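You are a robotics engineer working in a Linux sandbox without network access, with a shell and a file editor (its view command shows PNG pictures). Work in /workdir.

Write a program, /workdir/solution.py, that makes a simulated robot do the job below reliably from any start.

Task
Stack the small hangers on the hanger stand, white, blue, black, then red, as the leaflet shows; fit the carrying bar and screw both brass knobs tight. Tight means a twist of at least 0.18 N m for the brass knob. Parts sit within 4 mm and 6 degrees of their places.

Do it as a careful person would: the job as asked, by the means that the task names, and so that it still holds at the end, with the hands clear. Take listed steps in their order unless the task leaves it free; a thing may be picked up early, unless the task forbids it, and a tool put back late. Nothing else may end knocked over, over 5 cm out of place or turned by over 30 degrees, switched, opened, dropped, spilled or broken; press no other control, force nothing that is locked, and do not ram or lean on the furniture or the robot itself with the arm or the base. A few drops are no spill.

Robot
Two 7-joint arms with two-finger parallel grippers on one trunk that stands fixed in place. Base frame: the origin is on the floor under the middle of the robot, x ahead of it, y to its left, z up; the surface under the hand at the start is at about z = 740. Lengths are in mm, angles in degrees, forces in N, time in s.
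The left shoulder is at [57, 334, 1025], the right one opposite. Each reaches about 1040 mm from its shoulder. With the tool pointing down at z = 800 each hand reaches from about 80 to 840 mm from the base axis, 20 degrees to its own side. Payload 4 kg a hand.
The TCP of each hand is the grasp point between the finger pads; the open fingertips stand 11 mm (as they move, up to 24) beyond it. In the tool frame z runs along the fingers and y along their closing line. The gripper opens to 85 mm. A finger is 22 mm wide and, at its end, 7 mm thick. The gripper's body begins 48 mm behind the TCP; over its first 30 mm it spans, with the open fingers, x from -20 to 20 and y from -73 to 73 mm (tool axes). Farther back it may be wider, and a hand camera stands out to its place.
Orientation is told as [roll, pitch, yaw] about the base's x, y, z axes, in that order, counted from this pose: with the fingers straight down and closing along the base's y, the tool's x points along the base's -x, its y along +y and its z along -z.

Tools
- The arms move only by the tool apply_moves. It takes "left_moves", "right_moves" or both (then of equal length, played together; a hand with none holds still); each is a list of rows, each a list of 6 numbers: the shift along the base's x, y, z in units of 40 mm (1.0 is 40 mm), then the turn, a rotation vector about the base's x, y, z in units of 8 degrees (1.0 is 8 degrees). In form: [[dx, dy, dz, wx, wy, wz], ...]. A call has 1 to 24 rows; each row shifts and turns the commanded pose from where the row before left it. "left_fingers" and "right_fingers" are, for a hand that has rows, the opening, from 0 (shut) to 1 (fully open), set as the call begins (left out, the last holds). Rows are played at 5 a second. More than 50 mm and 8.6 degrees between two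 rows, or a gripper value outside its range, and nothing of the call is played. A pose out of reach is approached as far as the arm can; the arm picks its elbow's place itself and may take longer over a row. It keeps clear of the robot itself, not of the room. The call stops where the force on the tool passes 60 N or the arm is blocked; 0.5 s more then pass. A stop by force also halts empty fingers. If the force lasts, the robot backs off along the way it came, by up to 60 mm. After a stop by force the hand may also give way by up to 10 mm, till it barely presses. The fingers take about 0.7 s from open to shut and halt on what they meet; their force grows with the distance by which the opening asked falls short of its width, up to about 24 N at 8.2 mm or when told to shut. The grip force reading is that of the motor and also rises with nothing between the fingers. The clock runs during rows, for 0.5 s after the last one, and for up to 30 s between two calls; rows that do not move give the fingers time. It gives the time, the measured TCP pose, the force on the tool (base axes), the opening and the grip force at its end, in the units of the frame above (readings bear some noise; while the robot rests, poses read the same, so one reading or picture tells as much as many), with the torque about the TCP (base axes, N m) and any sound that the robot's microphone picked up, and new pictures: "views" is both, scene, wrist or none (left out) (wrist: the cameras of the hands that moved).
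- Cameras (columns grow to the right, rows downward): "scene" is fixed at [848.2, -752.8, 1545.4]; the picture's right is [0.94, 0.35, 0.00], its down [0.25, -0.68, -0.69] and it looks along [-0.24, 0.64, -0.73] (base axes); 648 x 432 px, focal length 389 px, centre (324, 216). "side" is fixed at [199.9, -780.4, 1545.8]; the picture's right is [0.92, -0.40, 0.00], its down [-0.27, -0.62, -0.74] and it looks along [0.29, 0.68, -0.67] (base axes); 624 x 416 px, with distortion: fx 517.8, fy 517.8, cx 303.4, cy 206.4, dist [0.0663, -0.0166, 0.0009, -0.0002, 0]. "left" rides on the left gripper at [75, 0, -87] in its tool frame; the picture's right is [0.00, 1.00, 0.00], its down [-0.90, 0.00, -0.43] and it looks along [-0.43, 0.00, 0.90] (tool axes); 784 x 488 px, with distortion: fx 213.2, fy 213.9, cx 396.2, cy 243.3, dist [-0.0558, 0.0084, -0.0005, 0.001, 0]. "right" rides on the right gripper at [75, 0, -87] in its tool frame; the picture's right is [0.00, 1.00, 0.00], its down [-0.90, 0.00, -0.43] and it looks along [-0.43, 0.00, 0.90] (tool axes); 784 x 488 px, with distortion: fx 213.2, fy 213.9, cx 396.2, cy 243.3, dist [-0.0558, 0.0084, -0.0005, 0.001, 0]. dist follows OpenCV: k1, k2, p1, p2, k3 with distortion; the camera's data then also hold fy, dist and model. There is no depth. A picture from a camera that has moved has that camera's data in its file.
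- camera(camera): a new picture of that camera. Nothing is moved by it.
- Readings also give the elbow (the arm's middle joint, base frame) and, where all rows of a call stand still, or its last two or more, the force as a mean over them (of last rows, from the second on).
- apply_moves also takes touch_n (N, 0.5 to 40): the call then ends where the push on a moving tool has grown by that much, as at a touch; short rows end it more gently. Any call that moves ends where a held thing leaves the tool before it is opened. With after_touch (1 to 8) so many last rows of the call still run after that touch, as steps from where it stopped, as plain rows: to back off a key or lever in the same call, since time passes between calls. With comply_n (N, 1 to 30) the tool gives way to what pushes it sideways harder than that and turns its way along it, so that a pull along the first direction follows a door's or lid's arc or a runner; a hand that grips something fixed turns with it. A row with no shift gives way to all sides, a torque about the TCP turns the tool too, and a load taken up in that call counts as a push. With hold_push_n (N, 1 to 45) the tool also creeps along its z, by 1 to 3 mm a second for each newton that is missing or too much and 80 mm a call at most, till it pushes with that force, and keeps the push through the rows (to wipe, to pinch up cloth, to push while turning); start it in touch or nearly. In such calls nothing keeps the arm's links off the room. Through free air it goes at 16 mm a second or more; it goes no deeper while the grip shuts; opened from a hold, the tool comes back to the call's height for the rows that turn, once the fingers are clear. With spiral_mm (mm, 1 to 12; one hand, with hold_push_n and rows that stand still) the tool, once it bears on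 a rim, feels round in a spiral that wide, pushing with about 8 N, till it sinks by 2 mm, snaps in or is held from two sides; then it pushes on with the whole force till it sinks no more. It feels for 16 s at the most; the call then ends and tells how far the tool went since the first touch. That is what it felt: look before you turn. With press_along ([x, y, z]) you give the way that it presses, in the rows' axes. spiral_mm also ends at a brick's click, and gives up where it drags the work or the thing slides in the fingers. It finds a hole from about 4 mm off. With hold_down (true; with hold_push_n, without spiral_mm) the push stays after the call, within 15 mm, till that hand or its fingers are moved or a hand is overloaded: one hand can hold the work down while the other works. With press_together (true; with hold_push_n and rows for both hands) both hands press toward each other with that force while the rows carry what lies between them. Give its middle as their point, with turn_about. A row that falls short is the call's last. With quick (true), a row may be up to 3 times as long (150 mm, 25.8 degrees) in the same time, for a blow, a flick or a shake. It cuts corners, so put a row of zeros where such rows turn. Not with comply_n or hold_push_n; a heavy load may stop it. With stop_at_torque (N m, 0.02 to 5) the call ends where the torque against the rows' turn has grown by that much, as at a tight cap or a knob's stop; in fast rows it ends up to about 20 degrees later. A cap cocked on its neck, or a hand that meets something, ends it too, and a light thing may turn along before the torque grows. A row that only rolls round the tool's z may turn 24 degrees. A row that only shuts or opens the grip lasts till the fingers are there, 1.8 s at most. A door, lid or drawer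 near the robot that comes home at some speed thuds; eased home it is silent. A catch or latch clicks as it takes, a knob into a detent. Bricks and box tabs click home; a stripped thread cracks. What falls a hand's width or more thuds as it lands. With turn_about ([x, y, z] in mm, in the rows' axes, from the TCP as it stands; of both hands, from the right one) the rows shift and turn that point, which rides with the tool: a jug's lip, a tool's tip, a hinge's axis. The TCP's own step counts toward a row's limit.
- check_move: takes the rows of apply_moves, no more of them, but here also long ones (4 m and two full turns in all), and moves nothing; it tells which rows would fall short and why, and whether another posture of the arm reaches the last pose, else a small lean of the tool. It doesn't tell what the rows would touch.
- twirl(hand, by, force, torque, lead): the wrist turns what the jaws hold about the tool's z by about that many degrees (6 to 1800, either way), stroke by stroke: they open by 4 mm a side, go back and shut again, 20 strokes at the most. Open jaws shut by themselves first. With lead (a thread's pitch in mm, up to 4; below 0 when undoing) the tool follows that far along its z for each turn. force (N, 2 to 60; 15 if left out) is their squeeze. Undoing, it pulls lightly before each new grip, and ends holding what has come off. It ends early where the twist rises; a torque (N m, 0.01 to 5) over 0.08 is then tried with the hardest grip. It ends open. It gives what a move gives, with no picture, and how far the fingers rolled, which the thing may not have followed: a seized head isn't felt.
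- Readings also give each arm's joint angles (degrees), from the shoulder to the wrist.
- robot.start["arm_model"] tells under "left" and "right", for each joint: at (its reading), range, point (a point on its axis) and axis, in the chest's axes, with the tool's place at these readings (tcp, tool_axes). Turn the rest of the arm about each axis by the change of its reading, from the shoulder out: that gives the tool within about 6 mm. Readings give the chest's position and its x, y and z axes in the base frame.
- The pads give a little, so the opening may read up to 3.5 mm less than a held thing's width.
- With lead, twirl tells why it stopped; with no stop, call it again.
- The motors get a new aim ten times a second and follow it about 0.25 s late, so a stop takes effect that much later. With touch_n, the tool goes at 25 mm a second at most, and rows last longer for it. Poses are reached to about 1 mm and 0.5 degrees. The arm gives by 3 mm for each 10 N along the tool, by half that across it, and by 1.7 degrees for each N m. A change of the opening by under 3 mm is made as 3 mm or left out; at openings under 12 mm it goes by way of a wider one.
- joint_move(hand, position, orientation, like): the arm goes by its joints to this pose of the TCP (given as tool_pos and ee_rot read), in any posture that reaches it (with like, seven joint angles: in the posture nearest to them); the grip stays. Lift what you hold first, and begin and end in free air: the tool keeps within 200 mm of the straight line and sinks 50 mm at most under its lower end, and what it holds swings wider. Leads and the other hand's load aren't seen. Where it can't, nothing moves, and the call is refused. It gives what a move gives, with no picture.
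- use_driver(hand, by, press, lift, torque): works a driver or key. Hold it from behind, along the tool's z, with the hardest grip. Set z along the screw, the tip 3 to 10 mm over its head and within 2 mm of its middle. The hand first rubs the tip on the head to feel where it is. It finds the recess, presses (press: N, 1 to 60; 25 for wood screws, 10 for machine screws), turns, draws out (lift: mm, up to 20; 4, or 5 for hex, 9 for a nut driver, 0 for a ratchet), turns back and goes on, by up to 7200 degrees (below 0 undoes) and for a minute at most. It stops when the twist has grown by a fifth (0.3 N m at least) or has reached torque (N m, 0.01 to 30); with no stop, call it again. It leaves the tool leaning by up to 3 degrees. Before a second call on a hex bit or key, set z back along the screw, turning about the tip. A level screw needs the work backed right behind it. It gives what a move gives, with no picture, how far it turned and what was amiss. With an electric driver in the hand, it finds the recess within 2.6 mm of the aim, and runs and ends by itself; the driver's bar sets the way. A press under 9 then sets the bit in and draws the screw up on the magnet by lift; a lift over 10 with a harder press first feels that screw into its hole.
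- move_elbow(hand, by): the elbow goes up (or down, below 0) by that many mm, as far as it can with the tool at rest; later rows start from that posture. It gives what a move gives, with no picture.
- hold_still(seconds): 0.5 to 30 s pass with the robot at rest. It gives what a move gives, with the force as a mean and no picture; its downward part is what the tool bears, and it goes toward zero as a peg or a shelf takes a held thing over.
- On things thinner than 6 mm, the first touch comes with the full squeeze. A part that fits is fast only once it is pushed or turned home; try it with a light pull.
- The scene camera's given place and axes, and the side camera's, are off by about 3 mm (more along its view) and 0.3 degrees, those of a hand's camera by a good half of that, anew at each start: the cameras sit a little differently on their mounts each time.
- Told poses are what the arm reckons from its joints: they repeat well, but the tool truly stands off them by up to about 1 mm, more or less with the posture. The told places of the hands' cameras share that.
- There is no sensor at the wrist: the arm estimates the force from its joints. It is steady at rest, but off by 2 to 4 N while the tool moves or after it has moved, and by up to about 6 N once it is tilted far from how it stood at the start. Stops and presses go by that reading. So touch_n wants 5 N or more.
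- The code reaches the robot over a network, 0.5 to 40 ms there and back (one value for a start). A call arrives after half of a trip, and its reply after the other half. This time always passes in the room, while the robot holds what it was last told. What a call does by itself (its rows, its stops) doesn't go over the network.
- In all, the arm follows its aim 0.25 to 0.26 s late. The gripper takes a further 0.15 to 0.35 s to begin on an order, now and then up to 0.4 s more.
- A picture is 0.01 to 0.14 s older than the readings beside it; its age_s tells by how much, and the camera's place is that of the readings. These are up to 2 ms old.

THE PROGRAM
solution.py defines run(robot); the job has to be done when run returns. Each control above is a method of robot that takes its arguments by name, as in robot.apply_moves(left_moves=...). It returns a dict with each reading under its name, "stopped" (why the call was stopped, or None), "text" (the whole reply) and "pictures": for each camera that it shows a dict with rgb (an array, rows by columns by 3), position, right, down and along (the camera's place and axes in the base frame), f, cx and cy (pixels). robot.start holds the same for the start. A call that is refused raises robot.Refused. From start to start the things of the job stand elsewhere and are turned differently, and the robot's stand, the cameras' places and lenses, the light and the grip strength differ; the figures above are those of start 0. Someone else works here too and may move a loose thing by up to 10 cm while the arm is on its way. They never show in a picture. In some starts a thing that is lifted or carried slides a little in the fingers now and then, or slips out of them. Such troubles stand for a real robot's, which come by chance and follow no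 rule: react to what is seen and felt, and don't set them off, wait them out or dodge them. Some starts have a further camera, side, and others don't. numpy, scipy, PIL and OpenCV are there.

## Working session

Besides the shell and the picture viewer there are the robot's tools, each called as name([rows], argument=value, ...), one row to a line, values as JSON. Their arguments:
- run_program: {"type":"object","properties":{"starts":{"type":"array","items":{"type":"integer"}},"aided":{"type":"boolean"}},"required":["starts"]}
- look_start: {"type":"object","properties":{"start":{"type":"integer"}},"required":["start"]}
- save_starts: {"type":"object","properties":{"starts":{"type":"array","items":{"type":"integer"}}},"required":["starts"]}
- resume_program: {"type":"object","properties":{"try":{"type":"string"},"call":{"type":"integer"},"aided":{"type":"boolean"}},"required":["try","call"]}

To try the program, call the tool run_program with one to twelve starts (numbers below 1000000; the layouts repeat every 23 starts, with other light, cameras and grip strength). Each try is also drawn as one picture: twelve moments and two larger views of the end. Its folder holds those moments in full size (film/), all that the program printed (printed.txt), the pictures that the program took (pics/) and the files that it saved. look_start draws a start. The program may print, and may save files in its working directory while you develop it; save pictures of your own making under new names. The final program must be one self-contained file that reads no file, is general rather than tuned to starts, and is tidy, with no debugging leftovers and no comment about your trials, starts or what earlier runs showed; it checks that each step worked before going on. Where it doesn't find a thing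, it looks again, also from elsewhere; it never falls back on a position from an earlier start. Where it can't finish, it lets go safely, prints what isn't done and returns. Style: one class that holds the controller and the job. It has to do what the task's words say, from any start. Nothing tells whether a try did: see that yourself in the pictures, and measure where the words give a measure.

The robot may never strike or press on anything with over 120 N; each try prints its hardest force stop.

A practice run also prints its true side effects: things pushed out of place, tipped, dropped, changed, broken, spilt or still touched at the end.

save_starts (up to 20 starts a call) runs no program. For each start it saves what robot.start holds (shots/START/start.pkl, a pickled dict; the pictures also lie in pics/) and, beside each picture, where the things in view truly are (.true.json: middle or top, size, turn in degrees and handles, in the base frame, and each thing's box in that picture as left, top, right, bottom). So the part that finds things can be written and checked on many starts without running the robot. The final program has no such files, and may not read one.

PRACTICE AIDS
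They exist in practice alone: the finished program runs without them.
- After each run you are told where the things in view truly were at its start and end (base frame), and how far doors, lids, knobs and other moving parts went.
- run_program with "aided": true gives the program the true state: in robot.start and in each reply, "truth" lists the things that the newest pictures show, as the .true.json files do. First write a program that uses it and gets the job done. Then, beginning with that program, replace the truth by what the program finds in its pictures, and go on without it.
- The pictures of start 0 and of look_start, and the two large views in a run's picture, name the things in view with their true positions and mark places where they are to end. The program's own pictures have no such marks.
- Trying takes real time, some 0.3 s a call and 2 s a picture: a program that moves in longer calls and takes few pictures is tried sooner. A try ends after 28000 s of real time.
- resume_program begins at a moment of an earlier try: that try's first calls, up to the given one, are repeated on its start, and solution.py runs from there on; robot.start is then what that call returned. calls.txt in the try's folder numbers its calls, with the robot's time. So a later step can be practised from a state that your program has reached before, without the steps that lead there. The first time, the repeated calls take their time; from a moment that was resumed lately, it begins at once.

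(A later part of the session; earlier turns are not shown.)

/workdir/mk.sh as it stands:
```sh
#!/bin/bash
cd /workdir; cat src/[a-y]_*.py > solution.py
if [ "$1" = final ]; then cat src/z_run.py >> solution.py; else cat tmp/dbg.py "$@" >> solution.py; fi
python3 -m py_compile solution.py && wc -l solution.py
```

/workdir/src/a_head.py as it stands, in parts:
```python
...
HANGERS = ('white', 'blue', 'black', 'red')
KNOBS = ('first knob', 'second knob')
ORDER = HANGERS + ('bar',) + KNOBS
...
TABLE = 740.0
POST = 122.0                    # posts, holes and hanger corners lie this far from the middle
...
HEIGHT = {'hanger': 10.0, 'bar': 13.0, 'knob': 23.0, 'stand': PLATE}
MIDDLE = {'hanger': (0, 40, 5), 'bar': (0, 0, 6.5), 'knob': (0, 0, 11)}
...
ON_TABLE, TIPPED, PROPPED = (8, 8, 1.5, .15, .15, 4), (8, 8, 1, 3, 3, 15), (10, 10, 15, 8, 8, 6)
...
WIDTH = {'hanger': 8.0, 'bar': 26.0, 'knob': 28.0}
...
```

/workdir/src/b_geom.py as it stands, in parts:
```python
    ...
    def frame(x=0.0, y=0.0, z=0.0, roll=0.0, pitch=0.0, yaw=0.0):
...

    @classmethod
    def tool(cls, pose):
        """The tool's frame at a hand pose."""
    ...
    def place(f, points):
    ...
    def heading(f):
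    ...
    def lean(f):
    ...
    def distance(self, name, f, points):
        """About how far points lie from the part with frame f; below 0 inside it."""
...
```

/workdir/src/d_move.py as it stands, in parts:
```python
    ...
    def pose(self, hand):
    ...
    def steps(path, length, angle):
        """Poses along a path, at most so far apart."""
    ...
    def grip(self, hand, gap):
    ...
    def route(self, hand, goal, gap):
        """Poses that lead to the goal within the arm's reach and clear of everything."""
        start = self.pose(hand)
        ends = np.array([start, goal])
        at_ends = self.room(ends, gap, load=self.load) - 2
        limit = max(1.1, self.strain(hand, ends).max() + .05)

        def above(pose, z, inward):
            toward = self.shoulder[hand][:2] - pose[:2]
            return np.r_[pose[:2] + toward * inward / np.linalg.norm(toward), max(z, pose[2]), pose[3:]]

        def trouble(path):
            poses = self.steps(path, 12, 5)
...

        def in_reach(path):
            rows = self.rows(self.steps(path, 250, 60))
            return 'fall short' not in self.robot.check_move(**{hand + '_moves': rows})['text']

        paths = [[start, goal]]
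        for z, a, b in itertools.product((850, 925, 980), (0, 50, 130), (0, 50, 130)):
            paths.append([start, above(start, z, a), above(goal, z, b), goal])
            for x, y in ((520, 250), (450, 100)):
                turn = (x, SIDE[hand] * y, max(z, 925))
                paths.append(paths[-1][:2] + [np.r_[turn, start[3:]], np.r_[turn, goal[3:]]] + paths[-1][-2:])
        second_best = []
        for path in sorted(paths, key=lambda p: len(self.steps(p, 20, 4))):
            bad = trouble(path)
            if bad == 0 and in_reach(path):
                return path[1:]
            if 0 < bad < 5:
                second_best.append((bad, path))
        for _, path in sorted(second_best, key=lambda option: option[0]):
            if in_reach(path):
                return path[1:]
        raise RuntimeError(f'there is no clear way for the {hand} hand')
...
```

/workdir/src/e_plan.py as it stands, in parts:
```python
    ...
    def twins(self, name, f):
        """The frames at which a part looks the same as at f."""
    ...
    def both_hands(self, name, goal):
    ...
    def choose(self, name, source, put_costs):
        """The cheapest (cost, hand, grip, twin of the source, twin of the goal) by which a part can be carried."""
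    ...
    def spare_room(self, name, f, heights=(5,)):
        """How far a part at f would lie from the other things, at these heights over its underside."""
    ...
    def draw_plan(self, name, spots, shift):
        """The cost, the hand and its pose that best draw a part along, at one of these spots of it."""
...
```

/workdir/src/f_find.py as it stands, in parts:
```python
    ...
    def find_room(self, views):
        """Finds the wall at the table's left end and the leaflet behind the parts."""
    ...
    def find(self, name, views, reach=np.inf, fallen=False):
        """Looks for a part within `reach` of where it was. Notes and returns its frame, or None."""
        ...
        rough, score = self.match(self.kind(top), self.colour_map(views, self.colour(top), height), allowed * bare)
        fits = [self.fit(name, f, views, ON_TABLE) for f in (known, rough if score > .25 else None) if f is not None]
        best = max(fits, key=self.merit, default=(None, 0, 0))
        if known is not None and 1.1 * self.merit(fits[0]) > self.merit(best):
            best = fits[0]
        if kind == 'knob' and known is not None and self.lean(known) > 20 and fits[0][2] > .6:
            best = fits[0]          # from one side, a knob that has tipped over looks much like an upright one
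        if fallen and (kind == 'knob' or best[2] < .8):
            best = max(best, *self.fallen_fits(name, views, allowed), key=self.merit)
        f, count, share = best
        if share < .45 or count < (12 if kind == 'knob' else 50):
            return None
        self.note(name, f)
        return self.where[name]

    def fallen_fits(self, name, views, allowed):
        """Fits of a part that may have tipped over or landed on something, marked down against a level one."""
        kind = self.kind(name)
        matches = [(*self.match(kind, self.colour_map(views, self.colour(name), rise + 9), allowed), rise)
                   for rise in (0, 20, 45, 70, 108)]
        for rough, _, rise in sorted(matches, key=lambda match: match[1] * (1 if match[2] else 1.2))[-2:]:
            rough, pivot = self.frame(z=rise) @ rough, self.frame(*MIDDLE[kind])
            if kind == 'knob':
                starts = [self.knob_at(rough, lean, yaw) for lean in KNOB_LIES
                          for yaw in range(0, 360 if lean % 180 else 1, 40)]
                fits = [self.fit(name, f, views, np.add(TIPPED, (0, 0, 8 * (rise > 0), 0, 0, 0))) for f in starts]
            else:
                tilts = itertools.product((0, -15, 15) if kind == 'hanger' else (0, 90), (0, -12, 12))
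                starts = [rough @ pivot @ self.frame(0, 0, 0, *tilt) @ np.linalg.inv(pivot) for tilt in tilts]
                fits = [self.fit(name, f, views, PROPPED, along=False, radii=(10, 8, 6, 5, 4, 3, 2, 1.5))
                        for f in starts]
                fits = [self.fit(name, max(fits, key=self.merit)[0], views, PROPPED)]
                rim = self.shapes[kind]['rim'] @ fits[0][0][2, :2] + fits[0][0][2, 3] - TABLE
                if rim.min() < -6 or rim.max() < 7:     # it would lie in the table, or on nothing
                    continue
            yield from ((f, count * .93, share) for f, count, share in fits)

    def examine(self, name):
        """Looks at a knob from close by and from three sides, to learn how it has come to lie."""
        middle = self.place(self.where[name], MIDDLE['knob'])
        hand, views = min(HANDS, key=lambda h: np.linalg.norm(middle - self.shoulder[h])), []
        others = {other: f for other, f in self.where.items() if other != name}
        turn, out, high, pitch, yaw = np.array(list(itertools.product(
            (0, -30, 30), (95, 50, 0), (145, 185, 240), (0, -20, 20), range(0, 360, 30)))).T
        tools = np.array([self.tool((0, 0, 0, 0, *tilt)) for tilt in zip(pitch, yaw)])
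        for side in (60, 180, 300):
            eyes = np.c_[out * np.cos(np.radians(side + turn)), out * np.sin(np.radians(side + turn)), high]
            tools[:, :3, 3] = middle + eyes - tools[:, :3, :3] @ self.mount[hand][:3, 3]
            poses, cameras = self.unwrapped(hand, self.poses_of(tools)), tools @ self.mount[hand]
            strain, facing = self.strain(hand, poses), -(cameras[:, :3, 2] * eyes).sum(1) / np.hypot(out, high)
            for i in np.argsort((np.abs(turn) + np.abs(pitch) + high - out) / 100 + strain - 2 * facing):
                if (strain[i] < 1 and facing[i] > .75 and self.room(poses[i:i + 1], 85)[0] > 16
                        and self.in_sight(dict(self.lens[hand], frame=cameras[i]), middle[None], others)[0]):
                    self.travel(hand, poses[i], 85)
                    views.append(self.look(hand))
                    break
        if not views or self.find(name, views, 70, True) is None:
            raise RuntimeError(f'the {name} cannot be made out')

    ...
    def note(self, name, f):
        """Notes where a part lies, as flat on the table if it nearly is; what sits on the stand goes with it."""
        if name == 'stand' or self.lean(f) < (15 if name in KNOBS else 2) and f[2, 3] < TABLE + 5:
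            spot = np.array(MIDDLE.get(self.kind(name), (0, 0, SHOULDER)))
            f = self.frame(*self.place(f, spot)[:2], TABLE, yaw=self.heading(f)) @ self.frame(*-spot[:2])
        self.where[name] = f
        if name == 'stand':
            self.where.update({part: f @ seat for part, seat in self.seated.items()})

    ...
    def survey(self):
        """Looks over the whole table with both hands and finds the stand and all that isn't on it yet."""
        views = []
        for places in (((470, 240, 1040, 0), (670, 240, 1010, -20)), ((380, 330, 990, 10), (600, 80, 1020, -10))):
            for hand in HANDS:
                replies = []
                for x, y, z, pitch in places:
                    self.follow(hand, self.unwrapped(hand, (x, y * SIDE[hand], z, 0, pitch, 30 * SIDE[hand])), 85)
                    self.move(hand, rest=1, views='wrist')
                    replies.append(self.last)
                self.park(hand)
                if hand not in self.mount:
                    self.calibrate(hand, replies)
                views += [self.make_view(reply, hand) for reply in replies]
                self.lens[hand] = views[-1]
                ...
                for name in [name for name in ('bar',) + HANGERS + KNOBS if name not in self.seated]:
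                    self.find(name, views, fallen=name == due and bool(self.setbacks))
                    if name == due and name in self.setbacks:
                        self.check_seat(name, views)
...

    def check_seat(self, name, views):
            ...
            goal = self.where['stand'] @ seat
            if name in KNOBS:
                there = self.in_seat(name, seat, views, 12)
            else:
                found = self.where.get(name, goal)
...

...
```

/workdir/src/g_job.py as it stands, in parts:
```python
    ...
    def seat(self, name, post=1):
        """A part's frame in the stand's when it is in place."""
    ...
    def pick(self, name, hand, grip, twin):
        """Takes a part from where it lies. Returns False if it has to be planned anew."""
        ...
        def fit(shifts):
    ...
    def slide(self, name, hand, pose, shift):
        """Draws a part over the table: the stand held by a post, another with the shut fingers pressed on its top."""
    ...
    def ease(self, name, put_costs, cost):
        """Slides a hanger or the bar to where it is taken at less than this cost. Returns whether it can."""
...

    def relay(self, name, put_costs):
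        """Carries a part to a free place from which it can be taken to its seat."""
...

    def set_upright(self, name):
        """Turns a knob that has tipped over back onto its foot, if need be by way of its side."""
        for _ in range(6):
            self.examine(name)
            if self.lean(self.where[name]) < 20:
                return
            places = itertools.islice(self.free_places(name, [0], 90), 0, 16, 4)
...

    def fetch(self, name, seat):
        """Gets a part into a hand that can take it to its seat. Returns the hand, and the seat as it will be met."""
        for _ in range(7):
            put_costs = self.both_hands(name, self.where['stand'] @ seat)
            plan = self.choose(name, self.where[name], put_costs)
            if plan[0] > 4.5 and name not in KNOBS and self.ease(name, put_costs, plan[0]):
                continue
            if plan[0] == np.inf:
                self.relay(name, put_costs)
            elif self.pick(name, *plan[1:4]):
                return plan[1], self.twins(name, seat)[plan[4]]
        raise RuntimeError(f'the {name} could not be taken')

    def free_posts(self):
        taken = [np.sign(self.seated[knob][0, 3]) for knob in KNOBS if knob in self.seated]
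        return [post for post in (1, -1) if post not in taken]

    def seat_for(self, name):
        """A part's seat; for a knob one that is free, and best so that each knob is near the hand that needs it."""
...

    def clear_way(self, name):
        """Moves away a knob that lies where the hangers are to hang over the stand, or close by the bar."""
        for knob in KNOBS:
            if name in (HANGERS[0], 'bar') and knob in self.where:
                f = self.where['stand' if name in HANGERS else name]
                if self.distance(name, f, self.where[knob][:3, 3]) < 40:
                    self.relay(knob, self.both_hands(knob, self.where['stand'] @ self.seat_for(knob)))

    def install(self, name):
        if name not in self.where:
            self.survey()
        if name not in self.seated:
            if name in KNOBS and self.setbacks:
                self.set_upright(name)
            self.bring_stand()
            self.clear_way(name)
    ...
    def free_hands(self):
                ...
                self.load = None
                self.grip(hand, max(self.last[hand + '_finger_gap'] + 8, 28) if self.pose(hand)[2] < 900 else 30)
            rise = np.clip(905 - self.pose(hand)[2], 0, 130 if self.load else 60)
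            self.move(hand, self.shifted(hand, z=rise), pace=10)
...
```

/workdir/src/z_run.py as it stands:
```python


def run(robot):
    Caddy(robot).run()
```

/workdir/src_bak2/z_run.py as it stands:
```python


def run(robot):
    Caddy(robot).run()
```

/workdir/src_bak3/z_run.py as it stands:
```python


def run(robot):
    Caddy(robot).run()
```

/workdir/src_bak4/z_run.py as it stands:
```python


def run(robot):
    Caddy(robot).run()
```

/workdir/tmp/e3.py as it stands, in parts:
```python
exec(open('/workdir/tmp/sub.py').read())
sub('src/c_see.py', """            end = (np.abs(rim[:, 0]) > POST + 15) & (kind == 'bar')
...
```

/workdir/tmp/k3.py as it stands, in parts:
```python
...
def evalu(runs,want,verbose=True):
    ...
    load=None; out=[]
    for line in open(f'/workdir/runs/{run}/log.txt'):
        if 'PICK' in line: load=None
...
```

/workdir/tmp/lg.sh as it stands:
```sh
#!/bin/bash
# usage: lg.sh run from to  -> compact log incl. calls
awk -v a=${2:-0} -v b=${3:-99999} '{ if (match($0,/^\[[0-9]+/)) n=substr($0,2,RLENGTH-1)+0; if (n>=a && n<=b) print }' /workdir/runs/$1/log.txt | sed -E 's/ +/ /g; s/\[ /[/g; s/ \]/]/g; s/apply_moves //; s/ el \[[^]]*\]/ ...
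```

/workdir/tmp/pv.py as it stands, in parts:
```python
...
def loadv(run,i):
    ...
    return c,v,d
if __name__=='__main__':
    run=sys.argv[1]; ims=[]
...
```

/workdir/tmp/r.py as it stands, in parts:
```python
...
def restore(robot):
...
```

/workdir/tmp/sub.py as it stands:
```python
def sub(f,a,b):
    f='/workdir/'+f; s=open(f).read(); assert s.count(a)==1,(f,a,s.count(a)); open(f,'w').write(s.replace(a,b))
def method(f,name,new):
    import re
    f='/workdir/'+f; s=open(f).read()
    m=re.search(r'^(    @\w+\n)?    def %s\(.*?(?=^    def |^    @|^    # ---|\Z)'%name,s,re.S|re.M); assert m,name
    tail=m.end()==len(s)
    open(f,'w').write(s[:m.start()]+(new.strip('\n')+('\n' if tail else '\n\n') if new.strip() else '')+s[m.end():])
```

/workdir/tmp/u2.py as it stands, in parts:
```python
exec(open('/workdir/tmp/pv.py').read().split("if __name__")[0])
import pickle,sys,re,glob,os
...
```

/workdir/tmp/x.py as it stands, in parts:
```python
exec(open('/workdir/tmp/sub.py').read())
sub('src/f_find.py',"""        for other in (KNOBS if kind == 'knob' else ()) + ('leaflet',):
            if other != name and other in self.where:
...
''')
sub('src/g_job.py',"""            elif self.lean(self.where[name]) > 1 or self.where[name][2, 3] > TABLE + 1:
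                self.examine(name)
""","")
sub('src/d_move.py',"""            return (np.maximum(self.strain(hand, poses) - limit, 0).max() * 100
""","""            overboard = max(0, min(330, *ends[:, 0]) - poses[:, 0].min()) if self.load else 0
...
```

```bash
cd /workdir; cat > tmp/e1.py <<'EOF'
exec(open('/workdir/tmp/sub.py').read())
sub('src/f_find.py', "best = max(best, *self.fallen_fits(name, views, allowed), key=self.merit)",
    "best = max([best, *self.fallen_fits(name, views, allowed)], key=self.merit)")
sub('src/f_find.py', """                    self.find(name, views, fallen=name == due and bool(self.setbacks))
""", """                    upset = bool(self.setbacks) and name in (due, *KNOBS)
                    if self.find(name, views, fallen=upset) is None and not upset:
                        self.find(name, views, fallen=True)
""")
sub('src/f_find.py', """        self.where[name] = f
        if name == 'stand':
""", """        elif name == 'bar' and self.lean(f) > 70 and f[2, 3] < TABLE + 20:        # on its narrow side
            x, y, _ = self.place(f, MIDDLE['bar'])
            f = self.frame(x, y, TABLE + WIDTH['bar'] / 2, 90, 0, self.heading(f)) @ self.frame(z=-HEIGHT['bar'] / 2)
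        self.where[name] = f
        if name == 'stand':
""")
sub('src/g_job.py', """    def relay(self, name, put_costs):""", '''    def topple_bar(self):
        """Rolls the bar from its narrow side onto its face, with the fingertips on its top."""
        f, options = self.where['bar'], []
        spots = [(x, WIDTH['bar'] / 2, HEIGHT['bar'] / 2) for x in (0, 45, -45, 90, -90)]
        for shift in (30 * f[:3, 2], -30 * f[:3, 2]):
            cost, *plan = self.draw_plan('bar', spots, shift)
            options.append((cost - min(self.spare_room('bar', self.frame(*shift) @ f), 40) / 10, plan, shift))
        cost, plan, shift = min(options, key=lambda option: option[0])
        if cost == np.inf:
            raise RuntimeError('the bar lies on its side, out of reach')
        self.slide('bar', *plan, shift)

    def relay(self, name, put_costs):''')
method('src/g_job.py', 'fetch', '''
    def fetch(self, name, seat):
        """Gets a part into a hand that can take it to its seat. Returns the hand, and the seat as it will be met."""
        for _ in range(8):
            put_costs = self.both_hands(name, self.where['stand'] @ seat)
            plan = self.choose(name, self.where[name], put_costs)
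            if name == 'bar' and self.lean(self.where[name]) > 70:
                self.topple_bar()
            elif plan[0] > 4.5 and name not in KNOBS and self.ease(name, put_costs, plan[0]):
                continue
            elif plan[0] == np.inf:
                self.relay(name, put_costs)
            elif self.pick(name, *plan[1:4]):
                return plan[1], self.twins(name, seat)[plan[4]]
        raise RuntimeError(f'the {name} could not be taken')
''')
method('src/g_job.py', 'clear_way', '''
    def clear_way(self, name):
        """Moves away a knob that lies on the stand, where the hangers are to hang over it, or close by the bar."""
        def in_the_way(knob):
            places = [(HANGERS[0], self.where['stand'])] + [(name, self.where[name])] * (name == 'bar')
            return min(self.distance(*place, self.where[knob][:3, 3]) for place in places) < 40

        for knob in KNOBS:
            if name in (HANGERS[0], 'bar') and knob in self.where and in_the_way(knob):
                if self.setbacks:
                    self.set_upright(knob)
                if in_the_way(knob):
                    self.relay(knob, self.both_hands(knob, self.where['stand'] @ self.seat_for(knob)))
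''')
sub('src/d_move.py', """        second_best = []
        for path in sorted(paths, key=lambda p: len(self.steps(p, 20, 4))):
""", """        if small:
            for end, ys in itertools.product((190, -190), ((-50,), (30,), (100,), (100, -50), (-50, 100))):
                corners = self.place(self.where['stand'], [(end, y, 0) for y in ys])[:, :2]
                middle = np.r_[ends[:, 2].max(), ends[:, 3:].mean(0)]
                paths.append([start, *(np.r_[corner, middle] for corner in corners), goal])
        second_best = []
        for path in sorted(paths, key=length):
""")
sub('src/d_move.py', """        def in_reach(path):
""", """        def length(path):       # a knob is best not carried over the stand, where it could fall in among the hangers
            poses = self.steps(path, 20, 4)
            x, y, _ = self.place(np.linalg.inv(self.where['stand']), poses[:, :3]).T if small else (POST, 0, 0)
            return len(poses) + 8 * np.sum((np.abs(x) < POST - 30) & (y > -30) & (y < 95 - .45 * np.abs(x)))

        def in_reach(path):
""")
sub('src/d_move.py', """        ends = np.array([start, goal])
""", """        ends, small = np.array([start, goal]), self.load is not None and self.load[0] in KNOBS
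""")
EOF
python3 tmp/e1.py && ./mk.sh; sed -n '/def route/,/def travel/p' src/d_move.py
```

```text
1526 solution.py
    def route(self, hand, goal, gap):
        """Poses that lead to the goal within the arm's reach and clear of everything."""
        start = self.pose(hand)
        ends, small = np.array([start, goal]), self.load is not None and self.load[0] in KNOBS
        at_ends = self.room(ends, gap, load=self.load) - 2
        limit = max(1.1, self.strain(hand, ends).max() + .05)

        def above(pose, z, inward):
            toward = self.shoulder[hand][:2] - pose[:2]
            return np.r_[pose[:2] + toward * inward / np.linalg.norm(toward), max(z, pose[2]), pose[3:]]

        def trouble(path):
            poses = self.steps(path, 12, 5)
            away = np.linalg.norm(poses[:, None, :2] - ends[:, :2], axis=-1)
            margin = np.minimum((at_ends + away / 4).min(1), 32 if self.load else 15)
            overboard = max(0, min(330, *ends[:, 0]) - poses[:, 0].min()) if self.load else 0
            return (np.maximum(self.strain(hand, poses) - limit, 0).max() * 100 + overboard / 50
                    + np.maximum((margin - self.room(poses, gap, load=self.load)) / np.maximum(margin, 8), 0).max() * 8)

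        def length(path):       # a knob is best not carried over the stand, where it could fall in among the hangers
            poses = self.steps(path, 20, 4)
            x, y, _ = self.place(np.linalg.inv(self.where['stand']), poses[:, :3]).T if small else (POST, 0, 0)
            return len(poses) + 8 * np.sum((np.abs(x) < POST - 30) & (y > -30) & (y < 95 - .45 * np.abs(x)))

        def in_reach(path):
            rows = self.rows(self.steps(path, 250, 60))
            return 'fall short' not in self.robot.check_move(**{hand + '_moves': rows})['text']

        paths = [[start, goal]]
        for z, a, b in itertools.product((850, 925, 980), (0, 50, 130), (0, 50, 130)):
            paths.append([start, above(start, z, a), above(goal, z, b), goal])
            for x, y in ((520, 250), (450, 100)):
                turn = (x, SIDE[hand] * y, max(z, 925))
                paths.append(paths[-1][:2] + [np.r_[turn, start[3:]], np.r_[turn, goal[3:]]] + paths[-1][-2:])
        if small:
            for end, ys in itertools.product((190, -190), ((-50,), (30,), (100,), (100, -50), (-50, 100))):
                corners = self.place(self.where['stand'], [(end, y, 0) for y in ys])[:, :2]
                middle = np.r_[ends[:, 2].max(), ends[:, 3:].mean(0)]
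                paths.append([start, *(np.r_[corner, middle] for corner in corners), goal])
        second_best = []
        for path in sorted(paths, key=length):
            bad = trouble(path)
            if bad == 0 and in_reach(path):
                return path[1:]
            if 0 < bad < 5:
                second_best.append((bad, path))
        for _, path in sorted(second_best, key=lambda option: option[0]):
            if in_reach(path):
                return path[1:]
        raise RuntimeError(f'there is no clear way for the {hand} hand')

    def travel(self, hand, goal, gap=None):
```

```bash
cd /workdir; python3 tmp/mkres.py 029_start37 51 > tmp/r.py; cat >> tmp/r.py <<'EOF'
def run(robot):
    d=restore(robot); d.setbacks=['bar']; d.run()
EOF
./mk.sh tmp/r.py;  awk '$2>110 && $2<116' runs/029_start30/calls.txt
```

```text
1542 solution.py
74 111.6 s apply_moves
75 112.9 s apply_moves
76 115.0 s apply_moves
```

resume_program(try="029_start37", call=279, aided=true)

```text
start 37: the program ran to its end; ended at 1078 s after 260 calls; force stops 0; side effects: none; picture: runs/031_start37/film.png
truly, at the start (base frame, mm): hanger stand middle [604.0, 85.0, 800.0], turned -96.0 degrees; small hanger middle [467.0, -252.0, 745.0], turned 9.0 degrees; small hanger middle [730.0, 429.0, 745.0], turned -100.0 degrees; small hanger middle [435.0, 444.0, 745.0], turned 81.0 degrees; small hanger middle [737.0, -241.0, 745.0], turned -89.0 degrees; carrying bar middle [769.0, 105.0, 746.0], turned -88.0 degrees; brass knob middle [497.0, 89.0, 751.0], turned -115.0 degrees; brass knob middle [399.0, 88.0, 751.0], turned -141.0 degrees
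truly, at the end (base frame, mm): hanger stand middle [604.0, 85.0, 800.0], turned -97.0 degrees; small hanger middle [638.0, 82.0, 765.0], turned -97.0 degrees; small hanger middle [637.0, 80.0, 775.0], turned -97.0 degrees; small hanger middle [638.0, 83.0, 785.0], turned -97.0 degrees; small hanger middle [638.0, 83.0, 795.0], turned -97.0 degrees; carrying bar middle [577.0, 88.0, 841.0], turned -97.0 degrees; brass knob middle [500.0, 158.0, 751.0], turned -115.0 degrees; brass knob middle [590.0, 210.0, 859.0], turned 107.0 degrees; drying rod middle [544.0, -608.0, 763.0], turned -90.0 degrees; drying rod middle [578.0, -608.0, 763.0], turned -90.0 degrees
!29 the bar is not where it was
!210 the second knob cannot be made out
!210 1.096470588235294 is not a number from 0 to 1
!210 1.096470588235294 is not a number from 0 to 1
!210 1.096470588235294 is not a number from 0 to 1
!210 1.096470588235294 is not a number from 0 to 1
!210 1.096470588235294 is not a number from 0 to 1
!210 1.096470588235294 is not a number from 0 to 1
!210 1.096470588235294 is not a number from 0 to 1
!210 1.096470588235294 is not a number from 0 to 1
!210 1.096470588235294 is not a number from 0 to 1
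Not done: second knob.
```

```bash
cd /workdir; W=170 tmp/lg.sh 031_start37 18 29 | grep -v fallen_fits | tail -32; W=170 tmp/lg.sh 031_start37 196 210 | grep -v fallen_fits | head -40
```

```text
[25 t491] in_seat -> False
[25 t491] IN_SEAT bar [0. 0. 95. 0. 0. 0.]
[25 t491] in_seat -> False
[25 t491] IN_SEAT bar [0. 0. 95. 0. 0. 0.]
[25 t491] in_seat -> False
[25 t491] IN_SEAT bar [0. 0. 95. 0. 0. 0.]
[25 t491] in_seat -> False
[25 t491] match knob [398. 87. 740. 0. 0. 0.] 0.83
[25 t491] fit find first knob [1, 2, 3, 4] [398.9 87.6 740. -0. 0. -0.1] d [0.9 0.6 0. -0. 0. -0.1] n68 sh0.78 err [-0.1 -0.4 0.] 0.0 tilt 0
[25 t491] match knob [398. 87. 740. 0. 0. 0.] 0.83
[25 t491] match knob [401. 93. 740. 0. 0. 0.] 0.64
[25 t491] match knob [401. 102. 740. 0. 0. 0.] 0.59
[25 t491] match knob [401. 108. 740. 0. 0. 0.] 0.57
[25 t491] match knob [398. 123. 740. 0. 0. 0.] 0.43
[25 t491] match knob [497. 87. 740. 0. 0. 0.] 0.80
[25 t491] fit find second knob [1, 2, 3, 4] [495.5 88.5 740.4 0. 0. 0.] d [-1.5 1.5 0.4 0. 0. 0.] n61 sh0.86 err [-1.5 -0.5 0.4] 0.0 tilt 0
[25 t491] match knob [497. 87. 740. 0. 0. 0.] 0.80
[25 t491] match knob [494. 93. 740. 0. 0. 0.] 0.62
[25 t491] match knob [488. 102. 740. 0. 0. 0.] 0.53
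[25 t491] match knob [401. 108. 740. 0. 0. 0.] 0.57
[25 t491] match knob [398. 123. 740. 0. 0. 0.] 0.43
[25 t491] INSTALL bar
[25 t491] PICK bar left [8. 1.9 30. -5.3 19.9 -1.8]
[26 t523] . left 7 [439.5 360.6 1007.7 -1.8 6.2 158.2] F [0.3 -0.5 1.1] Tz 0.16 gap 38.1 0.1 q7 38.2 29 
[27 t525] . left 7 [617.8 230.1 921.6 -3.6 13.8 120.] F [-0.7 0.4 1.] Tz 0.18 gap 38.1 0.1 q7 77.2 62 
[28 t527] . left 7 [767.4 120.3 815.3 -5.3 19.9 87.5] F [-0.5 0.5 -0.9] Tz 0.21 gap 38.1 0.0 q7 95.0 90 
[29 t528] . left 1 [767.4 120.2 815.5 -5.4 19.9 87.5] F [-1. 0. -0.9] Tz 0.23 gap 38.1 0.0 q7 95.0 90 
[29 t528] match bar [665. 63. 740. 0. 0. -72.] 0.26
[29 t528] fit find bar [5] [770.3 123.4 740. 0. 0. -91.3] d [-11.2 1.1 -0. 0. 0. -0.9] n73 sh0.44 err [1.3 14.4 -7.] -1.3 tilt 90
[29 t528] fit find bar [5] [664.9 62.9 740. 0. -0. -72.] d [0. -0.2 0. 0. -0. -0.] n35 sh0.19 err [-104.1 -46.1 -7.] 18.0 tilt 90
[29 t528] TROUBLE the bar is not where it was ['install', 'fetch', 'pick', 'pick', 'locate']
[29 t528] FREE_HANDS
[196 t1050] . twirl left 0 [590. 209.8 878. 0. 0. 76.3] F [-0.4 0.9 0.4] Tz 0.11 gap 41.2 0.0 q7 76.8 91 the twist at the wrist rose to the torque asked for 0.0 
[196 t1050] TEXT {'stopped': 'the twist at the wrist rose to the torque asked for', 'time': 1049.9, 'fingers rolled': 0.0, 'strokes': 2} ['fingers rolled: 0.0', 'strokes:
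[197 t1051] . left 3 [589.9 209.4 923.3 0. 0. 76.3] F [-0.5 1.3 -0.7] Tz -0.01 gap 44.3 0.0 q7 78.0 91 
[197 t1051] CONFIRM left first knob [-122. 0. 108. 0. 0. 0.]
[198 t1052] . left 1 [589.8 209.5 922.9 0. 0. 76.3] F [-0.6 1.4 -0.6] Tz -0.01 gap 44.3 0.1 q7 78.0 91 
[198 t1052] match hanger [578. 90. 740. 0. 0. -96.] 0.49
[198 t1052] fit find stand [38] [576.5 86.7 740. 0.1 0. -96.8] d [0.6 0.5 0. 0.1 0. -0.4] n178 sh0.91 err [0.3 -1.6 0.1] 0.2 tilt 0
[198 t1052] fit find stand [38] [576.6 86.8 740. 0.1 0. -96.8] d [3.3 -1.1 0. 0.1 0. -0.8] n178 sh0.91 err [0.3 -1.5 0.1] 0.2 tilt 0
[198 t1052] IN_SEAT first knob [-122. 0. 108. 0. 0. 0.]
[198 t1052] fit in_seat first knob [38] [590.4 209. 848. 0. 0. -96.8] d [-1.1 -0.6 0. 0. 0. -0.] n51 sh0.84 err [0.4 -1. 0.] 0.0 tilt 0
[198 t1052] in_seat -> True
[198 t1052] INSTALL second knob
[198 t1052] SET_UPRIGHT second knob
[198 t1052] EXAMINE second knob
[199 t1055] . left 9 [513. 189.3 900. 0. -6.5 118.7] F [0. 1.8 -0.6] Tz -0.1 gap 85.2 0.0 q7 31.8 39 
[200 t1057] . left 8 [482.2 152.5 873.3 -0.1 -13.2 167.7] F [-1.9 1.3 -1.2] Tz 0.08 gap 85.2 0.0 q7 -9.9 -8 
[201 t1060] . left 8 [454. 122.1 844.4 -0.2 -20.1 -149.8] F [-2.5 0.5 -1.] Tz 0.0 gap 85.2 0.1 q7 -37.5 -38 
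[202 t1060] . left 1 [454.1 122. 844.6 -0.2 -20.1 -149.8] F [-2.5 0.6 -0.9] Tz 0.0 gap 85.2 0.0 q7 -37.5 -38 
[203 t1062] . left 8 [451.8 117.4 834.1 0.2 -13.6 160.] F [-1.8 0.2 -0.5] Tz -0.05 gap 85.2 0.1 q7 -9.3 -6 
[204 t1065] . left 8 [452.1 111.3 823.6 -0.2 -6.5 110.3] F [-1.9 -0.2 -0.7] Tz 0.02 gap 85.2 0.1 q7 23.3 34 
[205 t1067] . left 8 [451.1 107.1 812.7 0.2 -0.2 59.9] F [-1.2 1.2 0.2] Tz 0.09 gap 85.2 0.0 q7 65.0 90 
[206 t1068] . move_elbow left 0 [451. 107.1 812.9 0.2 -0.2 59.9] F [-0.5 1.6 -0.2] Tz 0.09 gap 85.2 0.0 q7 81.7 90 
[207 t1069] . left 1 [451. 107. 812.8 0.2 -0.2 59.9] F [-0.4 1.6 -0.2] Tz 0.09 gap 85.2 0.1 q7 81.6 90 
[208 t1071] . left 8 [464.6 73.8 813.2 -0.1 -0.1 108.3] F [-1.3 0.5 0.6] Tz 0.17 gap 85.2 0.1 q7 42.4 39 
[209 t1073] . left 7 [476.5 45.5 811.7 0.1 -0.2 150.2] F [-0.5 0.2 0.5] Tz 0.14 gap 85.2 0.1 q7 6.9 -4 
[210 t1074] . left 1 [476.6 45.6 812. 0.2 -0.1 150.1] F [-0.5 0.2 0.6] Tz 0.14 gap 85.2 0.2 q7 7.0 -4 
[210 t1074] match knob [497. 90. 740. 0. 0. 0.] 0.33
[210 t1074] fit find second knob [39, 40, 41] [501.3 101. 751.8 -0.2 85.3 -114.4] d [0.2 1.1 -3.2 -1.2 -0. 0.1] n60 sh0.28 err [-3.2 -67. 1.7] 0.0 tilt 0
[210 t1074] fit find second knob [39, 40, 41] [497.2 90.6 739.9 -0. 0. 0.] d [0.2 0.6 -0.1 -0. 0. 0.] n55 sh0.33 err [-2.8 -67.4 -0.1] 0.0 tilt 0
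[210 t1074] match knob [497. 90. 740. 0. 0. 0.] 0.33
[210 t1074] match knob [503. 99. 740. 0. 0. 0.] 0.56
[210 t1074] match knob [512. 114. 740. 0. 0. 0.] 0.58
[210 t1074] match knob [512. 129. 740. 0. 0. 0.] 0.33
[210 t1074] match knob [476. 63. 740. 0. 0. 0.] 0.27
[210 t1074] TROUBLE the second knob cannot be made out ['install', 'set_upright', 'examine']
[210 t1074] FREE_HANDS
[210 t1074] TROUBLE 1.096470588235294 is not a number from 0 to 1 ['free_hands', 'grip', 'move', 'call', 'call', 'call', '_answer']
[210 t1074] FREE_HANDS
[210 t1074] TROUBLE 1.096470588235294 is not a number from 0 to 1 ['free_hands', 'grip', 'move', 'call', 'call', 'call', '_answer']
[210 t1074] FREE_HANDS
```

```bash
cd /workdir; W=150 tmp/lg.sh 031_start37 25 25 | grep -E "bar" | grep -v -i "in_seat" | cut -d' ' -f3- | sed 's/\[1, 2, 3, 4\]//; s/ d \[[^]]*\]//'; W=150 tmp/lg.sh 031_start37 30 80 | grep -E "bar" | grep -v -i -E "in_seat|match" | cut -d' ' -f1,3- | sed 's/\[[0-9, ]*\]//; s/ d \[[^]]*\]//' | head -30
```

```text
match bar [773. 108. 740. 0. 0. -90.] 0.95
fit find bar  [769.1 112.2 741.6 0. -0. -90.3] n316 sh0.55 err [0.1 3.2 -5.4] -0.3 tilt 90
match bar [773. 108. 740. 0. 0. -90.] 0.95
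match bar [761. 105. 740. 0. 0. -90.] 0.89
match bar [746. 102. 740. 0. 0. -90.] 0.75
match bar [533. 93. 740. 0. 0. -96.] 0.62
match bar [515. 105. 740. 0. 0. -96.] 0.51
fit fallen_fits bar  [776.2 108.7 740.7 27.8 -0.6 -90.6] n425 sh0.72 err [4.4 -0.2 -7.] -0.6 
fit fallen_fits bar  [768.7 102.2 745.5 9.6 -3.9 -92.6] n305 sh0.63 err [-1.2 -6.3 -1.6] -2.6 til
fit fallen_fits bar  [776.1 109. 740.9 27.8 -0.6 -90.7] n428 sh0.72 err [4.3 0.1 -6.8] -0.7 ti
fit fallen_fits bar  [778. 110.2 748.7 90.3 -1.4 -91.1] n493 sh0.85 err [3. 1.3 -4.4] -1.1 til
fit fallen_fits bar  [777.5 107.2 741.8 36.6 -1.5 -91.2] n414 sh0.70 err [4.9 -1.6 -6.4] -1
fit fallen_fits bar  [773.9 110.3 755.8 90.4 1.6 -89.3] n452 sh0.76 err [-1. 1.3 2.7] 0.7 tilt 9
fit fallen_fits bar  [778.3 110.1 748.3 90.3 -1.5 -91.2] n491 sh0.85 err [3.3 1.3 -4.8] -1.2 til
fit fallen_fits bar  [776.8 110.2 739.9 27.8 -0.3 -90.4] n424 sh0.72 err [5. 1.2 -7.8] -0.4 til
fit fallen_fits bar  [776.4 108.3 740.5 27.8 -1.1 -91.] n425 sh0.72 err [4.6 -0.6 -7.2] -1.0 tilt
fit fallen_fits bar  [776.7 110.1 740. 27.8 -0. -90.3] n425 sh0.72 err [4.9 1.1 -7.6] -0.3 tilt
fit fallen_fits bar  [778.3 110.2 748.3 90.5 -1.4 -91.2] n488 sh0.85 err [3.3 1.4 -4.8] -1.2 tilt 
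fit fallen_fits bar  [778.5 107. 740.1 36.9 -1.8 -91.4] n415 sh0.70 err [5.9 -1.8 -8.1] -1.4 t
fit fallen_fits bar  [778.8 108.1 747.3 90.6 -0.3 -90.5] n474 sh0.81 err [3.8 -0.8 -5.7] -0.5 til
fit fallen_fits bar  [778.3 110.1 748.3 90.3 -1.5 -91.2] n491 sh0.85 err [3.3 1.3 -4.8] -1.2 tilt 90
fit check_seat bar  [576.6 88.4 846.6 0.2 5.8 -96.3] n167 sh0.36 err [-192.5 -21.2 99.6] -6.3 til
fit check_seat bar  [576.6 88.4 846.6 0.2 5.8 -96.3] n167 sh0.36 err [-192.5 -21.2 99.6] -6.3 til
INSTALL bar
PICK bar left [8. 1.9 30. -5.3 19.9 -1.8]
[55 fit find bar  [769.3 109.8 741.1 0. -0. -90.3] n295 sh0.51 err [0.3 0.8 -5.9] -0.3 tilt 90
[55 fit fallen_fits bar  [777.2 108.6 738.3 26.6 -1.9 -91.5] n382 sh0.65 err [5.5 -0.2 -9.4] -1.5
[55 fit fallen_fits bar  [774.7 101.8 742.9 27.5 -5.9 -93.8] n352 sh0.59 err [3. -6.5 -4.8] -3.8 t
[55 fit fallen_fits bar  [773.8 109.8 739.7 17.6 -0.8 -90.8] n320 sh0.55 err [3. 0.9 -7.6] -0.8 t
[55 fit fallen_fits bar  [778.8 106.5 740.1 39.5 -3.1 -92.1] n345 sh0.59 err [5.9 -2.1 -8.2] -2.
[55 fit fallen_fits bar  [778.6 106.3 740.5 39.9 -3. -92.] n344 sh0.58 err [5.8 -2.3 -7.9] -2.0 t
[55 fit fallen_fits bar  [768.9 110.1 764.1 90.3 5.2 -87.3] n398 sh0.66 err [-6.1 0.8 11.1] 2.7 tilt 
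[55 fit fallen_fits bar  [771.9 106.4 758.7 89.7 -0.2 -90.5] n406 sh0.69 err [-3.1 -2.6 5.8] -0.5 til
[55 fit fallen_fits bar  [777.9 109.7 737.2 26.8 -1.6 -91.3] n382 sh0.65 err [6.2 0.9 -10.4] -1.3 t
[55 fit fallen_fits bar  [777.6 109.2 737.8 26.8 -2.1 -91.6] n388 sh0.66 err [5.9 0.4 -9.9] -1.6 tilt
[55 fit fallen_fits bar  [778.1 110. 737. 26.8 -1.5 -91.2] n367 sh0.63 err [6.4 1.2 -10.7] -1.2 til
[55 fit fallen_fits bar  [779.9 110.2 744.8 90. -2.7 -92.] n426 sh0.74 err [4.9 1.4 -8.2] -2.0 tilt 
[55 fit fallen_fits bar  [781. 109.4 736.3 39. -2.7 -91.9] n352 sh0.60 err [8.2 0.7 -12.] -1.9 til
[55 fit fallen_fits bar  [772.6 110.7 757.7 90.4 2.4 -88.9] n394 sh0.67 err [-2.4 1.6 4.6] 1.1 tilt 90
[55 fit fallen_fits bar  [780.2 110.2 744.3 90.1 -2.3 -91.8] n412 sh0.72 err [5.2 1.4 -8.7] -1.8 tilt
[55 fit check_seat bar  [578.1 86.4 855.2 6.5 0.3 -96.] n167 sh0.33 err [-191.6 -22.5 108.2] -6.0 tilt 
[55 fit check_seat bar  [578.1 86.4 855.2 6.5 0.3 -96.] n167 sh0.33 err [-191.6 -22.5 108.2] -6.0 tilt 
[55 INSTALL bar
[55 SLIDE bar left [763.7 109.3 791.8 0. -30. -60.] [30. -0.2 -0.]
[60 fit find bar  [775.7 108.7 752.4 90. -0. -90.3] n255 sh0.95 err [0.7 -0.3 -0.6] -0.3 tilt 90
[60 fit find bar  [770.4 114.4 739.9 0. 0. -90.2] n186 sh0.72 err [1.4 5.4 -7.1] -0.2 tilt 90
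[67 fit find bar  [803.6 106.3 753.1 90. -0. -91.4] n44 sh0.16 err [14.6 -3.5 7.1] -1.4 tilt 0
[67 fit find bar  [782.1 109.4 739.6 0. 0. -90.1] n213 sh0.89 err [-0.9 -0.6 -0.4] -0.1 tilt 0
[67 PICK bar left [-39.1 -2. 29.2 5.1 -10. -0.9]
[69 fit find bar  [782. 109. 739.6 -0. 0. -90.2] n199 sh0.96 err [-1. -1. -0.4] -0.2 tilt 0
[69 fit find bar  [782. 109. 739.7 -0. 0. -90.2] n201 sh0.96 err [-1. -1. -0.3] -0.2 tilt 0
[75 fit measure_load bar  [769.4 109.2 783.1 0.2 0.5 -90.3] n184 sh0.95 err [-0.6 0.2 -0.9] -0.3 tilt 0
[78 fit measure_load bar  [659.1 17.4 937.7 -0.1 0. -96.8] n182 sh0.94 err [0.1 -0.6 -0.3] 0.2 tilt 0
[80 fit measure_load bar  [576.4 87.3 871.9 0.6 -0.1 -96.3] n151 sh0.78 err [0.4 0.3 -2.1] -0.3 tilt 0
```

```bash
cd /workdir; cat > tmp/e1.py <<'EOF'
exec(open('/workdir/tmp/sub.py').read())
sub('src/g_job.py', """                self.grip(hand, max(self.last[hand + '_finger_gap'] + 8, 28) if self.pose(hand)[2] < 900 else 30)
""", """                self.grip(hand, np.clip(self.last[hand + '_finger_gap'] + 8, 28, 85) if self.pose(hand)[2] < 900 else 30)
""".replace("                self.grip(hand, np.clip(self.last[hand + '_finger_gap'] + 8, 28, 85) if self.pose(hand)[2] < 900 else 30)\n",
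"                wider = np.clip(self.last[hand + '_finger_gap'] + 8, 28, 85)\n                self.grip(hand, wider if self.pose(hand)[2] < 900 else 30)\n"))
sub('src/b_geom.py', """    @classmethod
    def make_shapes(cls):""", '''    def bar_on_side(self, f):
        """The frame of the bar when it stands on its narrow side, with its middle and heading as at f."""
        x, y, _ = self.place(f, MIDDLE['bar'])
        return self.frame(x, y, TABLE + WIDTH['bar'] / 2, 90, 0, self.heading(f)) @ self.frame(z=-HEIGHT['bar'] / 2)

    @classmethod
    def make_shapes(cls):''')
sub('src/f_find.py', """        elif name == 'bar' and self.lean(f) > 70 and f[2, 3] < TABLE + 20:        # on its narrow side
            x, y, _ = self.place(f, MIDDLE['bar'])
            f = self.frame(x, y, TABLE + WIDTH['bar'] / 2, 90, 0, self.heading(f)) @ self.frame(z=-HEIGHT['bar'] / 2)
""", """        elif name == 'bar' and self.lean(f) > 70 and f[2, 3] < TABLE + 20:
            f = self.bar_on_side(f)
""")
sub('src/f_find.py', """                if rim.min() < -6 or rim.max() < 7:     # it would lie in the table, or on nothing
                    continue
""", """                if rim.min() < -8 or rim.max() < 7:     # it would lie in the table, or on nothing
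                    fits = []
                if kind == 'bar' and rise <= 20:
                    side = self.bar_on_side(rough)
                    fits.append(self.fit(name, side, views, ON_TABLE, [side @ self.frame(z=z) for z in (0, -6, 6)]))
""")
EOF
python3 tmp/e1.py; cat > tmp/u3.py <<'EOF'
exec(open('/workdir/tmp/pv.py').read().split("if __name__")[0])
import pickle,sys,re,glob,os
# all multi-view finds of a part in given runs, redone with fallen=True
name=sys.argv[1]
for run in sys.argv[2:]:
    done=set()
    for l in open(f'/workdir/runs/{run}/log.txt'):
        m=re.search(r'fit find %s \[([\d, ]+)\]'%name,l)
        if not m or m[1] in done or ',' not in m[1]: continue
        ids=[int(x) for x in m[1].split(',')]; done.add(m[1])
        if len(done)>6: break
        L_=[loadv(run,i) for i in ids]; c,v,d=L_[-1]; c.wall=d['wall']; V=[x[1] for x in L_]
        c.where={n:f for n,f in c.where.items() if n in c.seated or n not in ORDER}
        c.find_room(V); c.find('stand',V)
        if 'knob' in name:
            for n in ('bar',)+HANGERS:
                if n not in c.seated: c.find(n,V)
            out=[c.find(n,V,fallen=True) for n in KNOBS]
        else: out=[c.find(name,V,fallen=True)]
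        print(run,ids[0],len(ids),[None if f is None else pose(f).round(1) for f in out],flush=True)
EOF
(python3 tmp/u3.py bar 029_start37 031_start37 > tmp/o1.txt 2>&1 & python3 tmp/u3.py "first knob" 029_start30 > tmp/o2.txt 2>&1; wait); cat tmp/o1.txt tmp/o2.txt
```

```text
029_start37 3 4 [array([768.6, 105. , 740. ,   0. ,   0. , -88. ])]
029_start37 12 4 [array([768.6, 105.1, 740. ,   0. ,   0. , -88.1])]
029_start37 29 4 [array([768.5, 105. , 740. ,   0. ,   0. , -88. ])]
029_start37 47 4 [array([775.7, 111.2, 753. ,  90. ,   0. , -90.2])]
029_start37 51 4 [array([775.4, 110.6, 753. ,  90. ,   0. , -90.2])]
029_start37 55 4 [array([776.4, 109.3, 753. ,  90. ,   0. , -90.2])]
031_start37 1 4 [array([775.9, 110.5, 753. ,  90. ,  -0. , -90.2])]
031_start37 6 4 [array([771.9, 106.4, 753. ,  90. ,   0. , -90.5])]
029_start30 3 4 [array([816.9,   5.5, 740. ,   0. ,   0. ,   0.1]), array([520.3, 161.4, 746. ,  -0.1,  47.2, -38.4])]
029_start30 10 4 [array([ 824.2,   57. ,  763.2, -179.9,   -0.1, -177.9]), array([518.1, 163.2, 752.5,  -0.3,  85.4, -41.7])]
029_start30 16 4 [array([646.8, 115. , 770.9,   0.1,  85.2, -84.2]), array([519.8, 161.2, 745.9,  -0. ,  46.9, -38.9])]
029_start30 16 8 [array([646.4, 115. , 771.3,   0.7,  85.6, -83.8]), array([ 537.7,  159.7,  751.6,   -0.4,   84.4, -165.3])]
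029_start30 57 4 [array([519.8, 161.4, 746. ,  -0.1,  46.8, -39.3]), None]
029_start30 57 8 [array([ 537.9,  159.2,  751.5,    0.3,   83.9, -167.1]), None]
```

```bash
cd /workdir; cat > tmp/e1.py <<'EOF'
exec(open('/workdir/tmp/sub.py').read())
sub('src/g_job.py', """                if self.setbacks:
                    self.set_upright(knob)
""", """                self.set_upright(knob)
""")
sub('src/g_job.py', """            if name in KNOBS and self.setbacks:
                self.set_upright(name)
""", """            if name in KNOBS:
                self.set_upright(name)
""")
sub('src/g_job.py', """        for _ in range(6):
            self.examine(name)
""", """        for _ in range(6):
            if self.setbacks or self.lean(self.where[name]) > 20:
                self.examine(name)
""")
sub('src/f_find.py', "self.find(name, views, 70, True)", "self.find(name, views, 130, True)")
EOF
python3 tmp/e1.py; python3 tmp/mkres.py 029_start30 15 > tmp/r.py; cat >> tmp/r.py <<'EOF'
def run(robot):
    d=restore(robot); d.setbacks=['white']; d.run()
EOF
./mk.sh tmp/r.py
```

```text
1550 solution.py
```

resume_program(try="029_start30", call=75, aided=true)

```text
start 30: the program ran to its end; ended at 1677 s after 708 calls; force stops 0; side effects: none; picture: runs/032_start30/film.png
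truly, at the start (base frame, mm): hanger stand middle [682.0, 34.0, 800.0], turned -89.0 degrees; small hanger middle [473.0, -390.0, 745.0], turned -159.0 degrees; small hanger middle [798.0, 355.0, 745.0], turned -90.0 degrees; small hanger middle [456.0, 400.0, 745.0], turned 9.0 degrees; small hanger middle [791.0, -276.0, 745.0], turned -95.0 degrees; carrying bar middle [865.0, 27.0, 746.0], turned -89.0 degrees; brass knob middle [527.0, 159.0, 751.0], turned 78.0 degrees; brass knob middle [817.0, 6.0, 751.0], turned -106.0 degrees
truly, at the end (base frame, mm): hanger stand middle [677.0, 45.0, 800.0], turned -93.0 degrees; small hanger middle [710.0, 44.0, 765.0], turned -93.0 degrees; small hanger middle [710.0, 43.0, 775.0], turned -93.0 degrees; small hanger middle [708.0, 44.0, 785.0], turned -93.0 degrees; small hanger middle [708.0, 42.0, 795.0], turned -93.0 degrees; carrying bar middle [650.0, 47.0, 841.0], turned -93.0 degrees; brass knob middle [655.0, 168.0, 859.0], turned 81.0 degrees; brass knob middle [643.0, -76.0, 859.0], turned 52.0 degrees
!55 the right arm stopped: stopped in row 6 (right hand): the held thing left the tool; the co
!243 the left arm stopped: stopped in row 5 (left hand): the held thing left the tool; the comm
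!359 the right arm stopped: stopped in row 9 (right hand): the held thing left the tool; the co
!516 the left arm stopped: stopped in row 7 (left hand): the held thing left the tool; the comm
All parts are seated and both knobs are tight.
```

```bash
cd /workdir; cp -r src src_bak5; ./mk.sh final; awk 'length>120{print FILENAME":"FNR": "$0}' solution.py; grep -E "SLIDE|TROUBLE|PICK|fit find stand" runs/032_start30/log.txt | sed -E 's/ +/ /g; s/ d \[[^]]*\]//' | cut -c1-140 | awk '!/fit find stand/ || NR%4==0' | head -50
```

```text
1468 solution.py
[38 t197] PICK first knob right [-13.5 0. 29.1 0. -35. 0. ]
[55 t230] TROUBLE the right arm stopped: stopped in row 6 (right hand): the held thing left the tool; the commanded pose is now the measured
[81 t276] PICK white right [ 45.9 -13. 27.1 0. -10. 0. ]
[94 t318] fit find stand [16] [654.4 35.5 739.7 -0. 0. -89.2] n153 sh0.81 err [ 0.4 1.8 -0.3] -0.2 tilt 0
[104 t342] PICK blue left [ 0. -13. 25.5 0. 0. 180. ]
[119 t368] fit find stand [22] [656.7 32.4 739.9 0. 0. -89.2] n155 sh0.73 err [ 2.6 -1.2 -0.1] -0.2 tilt 0
[129 t386] PICK black left [-20.9 -13. 27.1 0. -10. 180. ]
[152 t430] PICK red right [ 4.1 -13. 27.1 0. 10. 0. ]
[176 t474] SLIDE bar left [860.3 116.4 778.8 -0. -30. -45. ] [-111.8 159.7 0. ]
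[191 t508] PICK bar left [ 8. 0. 27.8 0. 20. 0. ]
[215 t552] fit find stand [45] [656.1 33.7 739.3 0. 0. -89.3] n155 sh0.75 err [ 2.1 0. -0.7] -0.3 tilt 0
[233 t578] fit find stand [51] [656.3 33.4 739.7 0.1 0. -89.2] n150 sh0.75 err [ 2.3 -0.2 -0.2] -0.2 tilt 0
[243 t596] TROUBLE the left arm stopped: stopped in row 5 (left hand): the held thing left the tool; the commanded pose is now the measured 
[268 t640] fit find stand [55, 56, 57, 58] [649.6 44.6 740.7 0.1 -0. -93.2] n382 sh0.70 err [ 0.5 -1.9 0.7] -0.2 tilt 0
[268 t640] SLIDE bar left [ 602.4 108.6 777. 0. 0. -180. ] [ 0. 150. 0.]
[279 t688] PICK bar left [-25. 0. 25.5 0. 0. 0. ]
[291 t713] fit find stand [63] [649.2 46. 739. 0. 0. -93.2] n164 sh0.73 err [ 0.2 -0.6 -1. ] -0.2 tilt 0
[315 t757] PICK first knob left [-16.6 0. -5.3 180. -45. 180. ]
[350 t824] PICK first knob right [13.5 0. 29.1 0. 35. 0. ]
[359 t842] TROUBLE the right arm stopped: stopped in row 9 (right hand): the held thing left the tool; the commanded pose is now the measure
[396 t939] PICK first knob left [-16.6 0. -5.3 180. -45. 180. ]
[430 t1005] PICK first knob right [13.5 0. 29.1 0. 35. 0. ]
[465 t1068] PICK first knob right [ 0. 0. 27. 0. 0. 0.]
[509 t1330] PICK second knob left [ 0. 0. 27. 0. 0. 0.]
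[516 t1345] TROUBLE the left arm stopped: stopped in row 7 (left hand): the held thing left the tool; the commanded pose is now the measured
[552 t1423] PICK second knob left [ 0. 0. 27. 0. 0. 0.]
```

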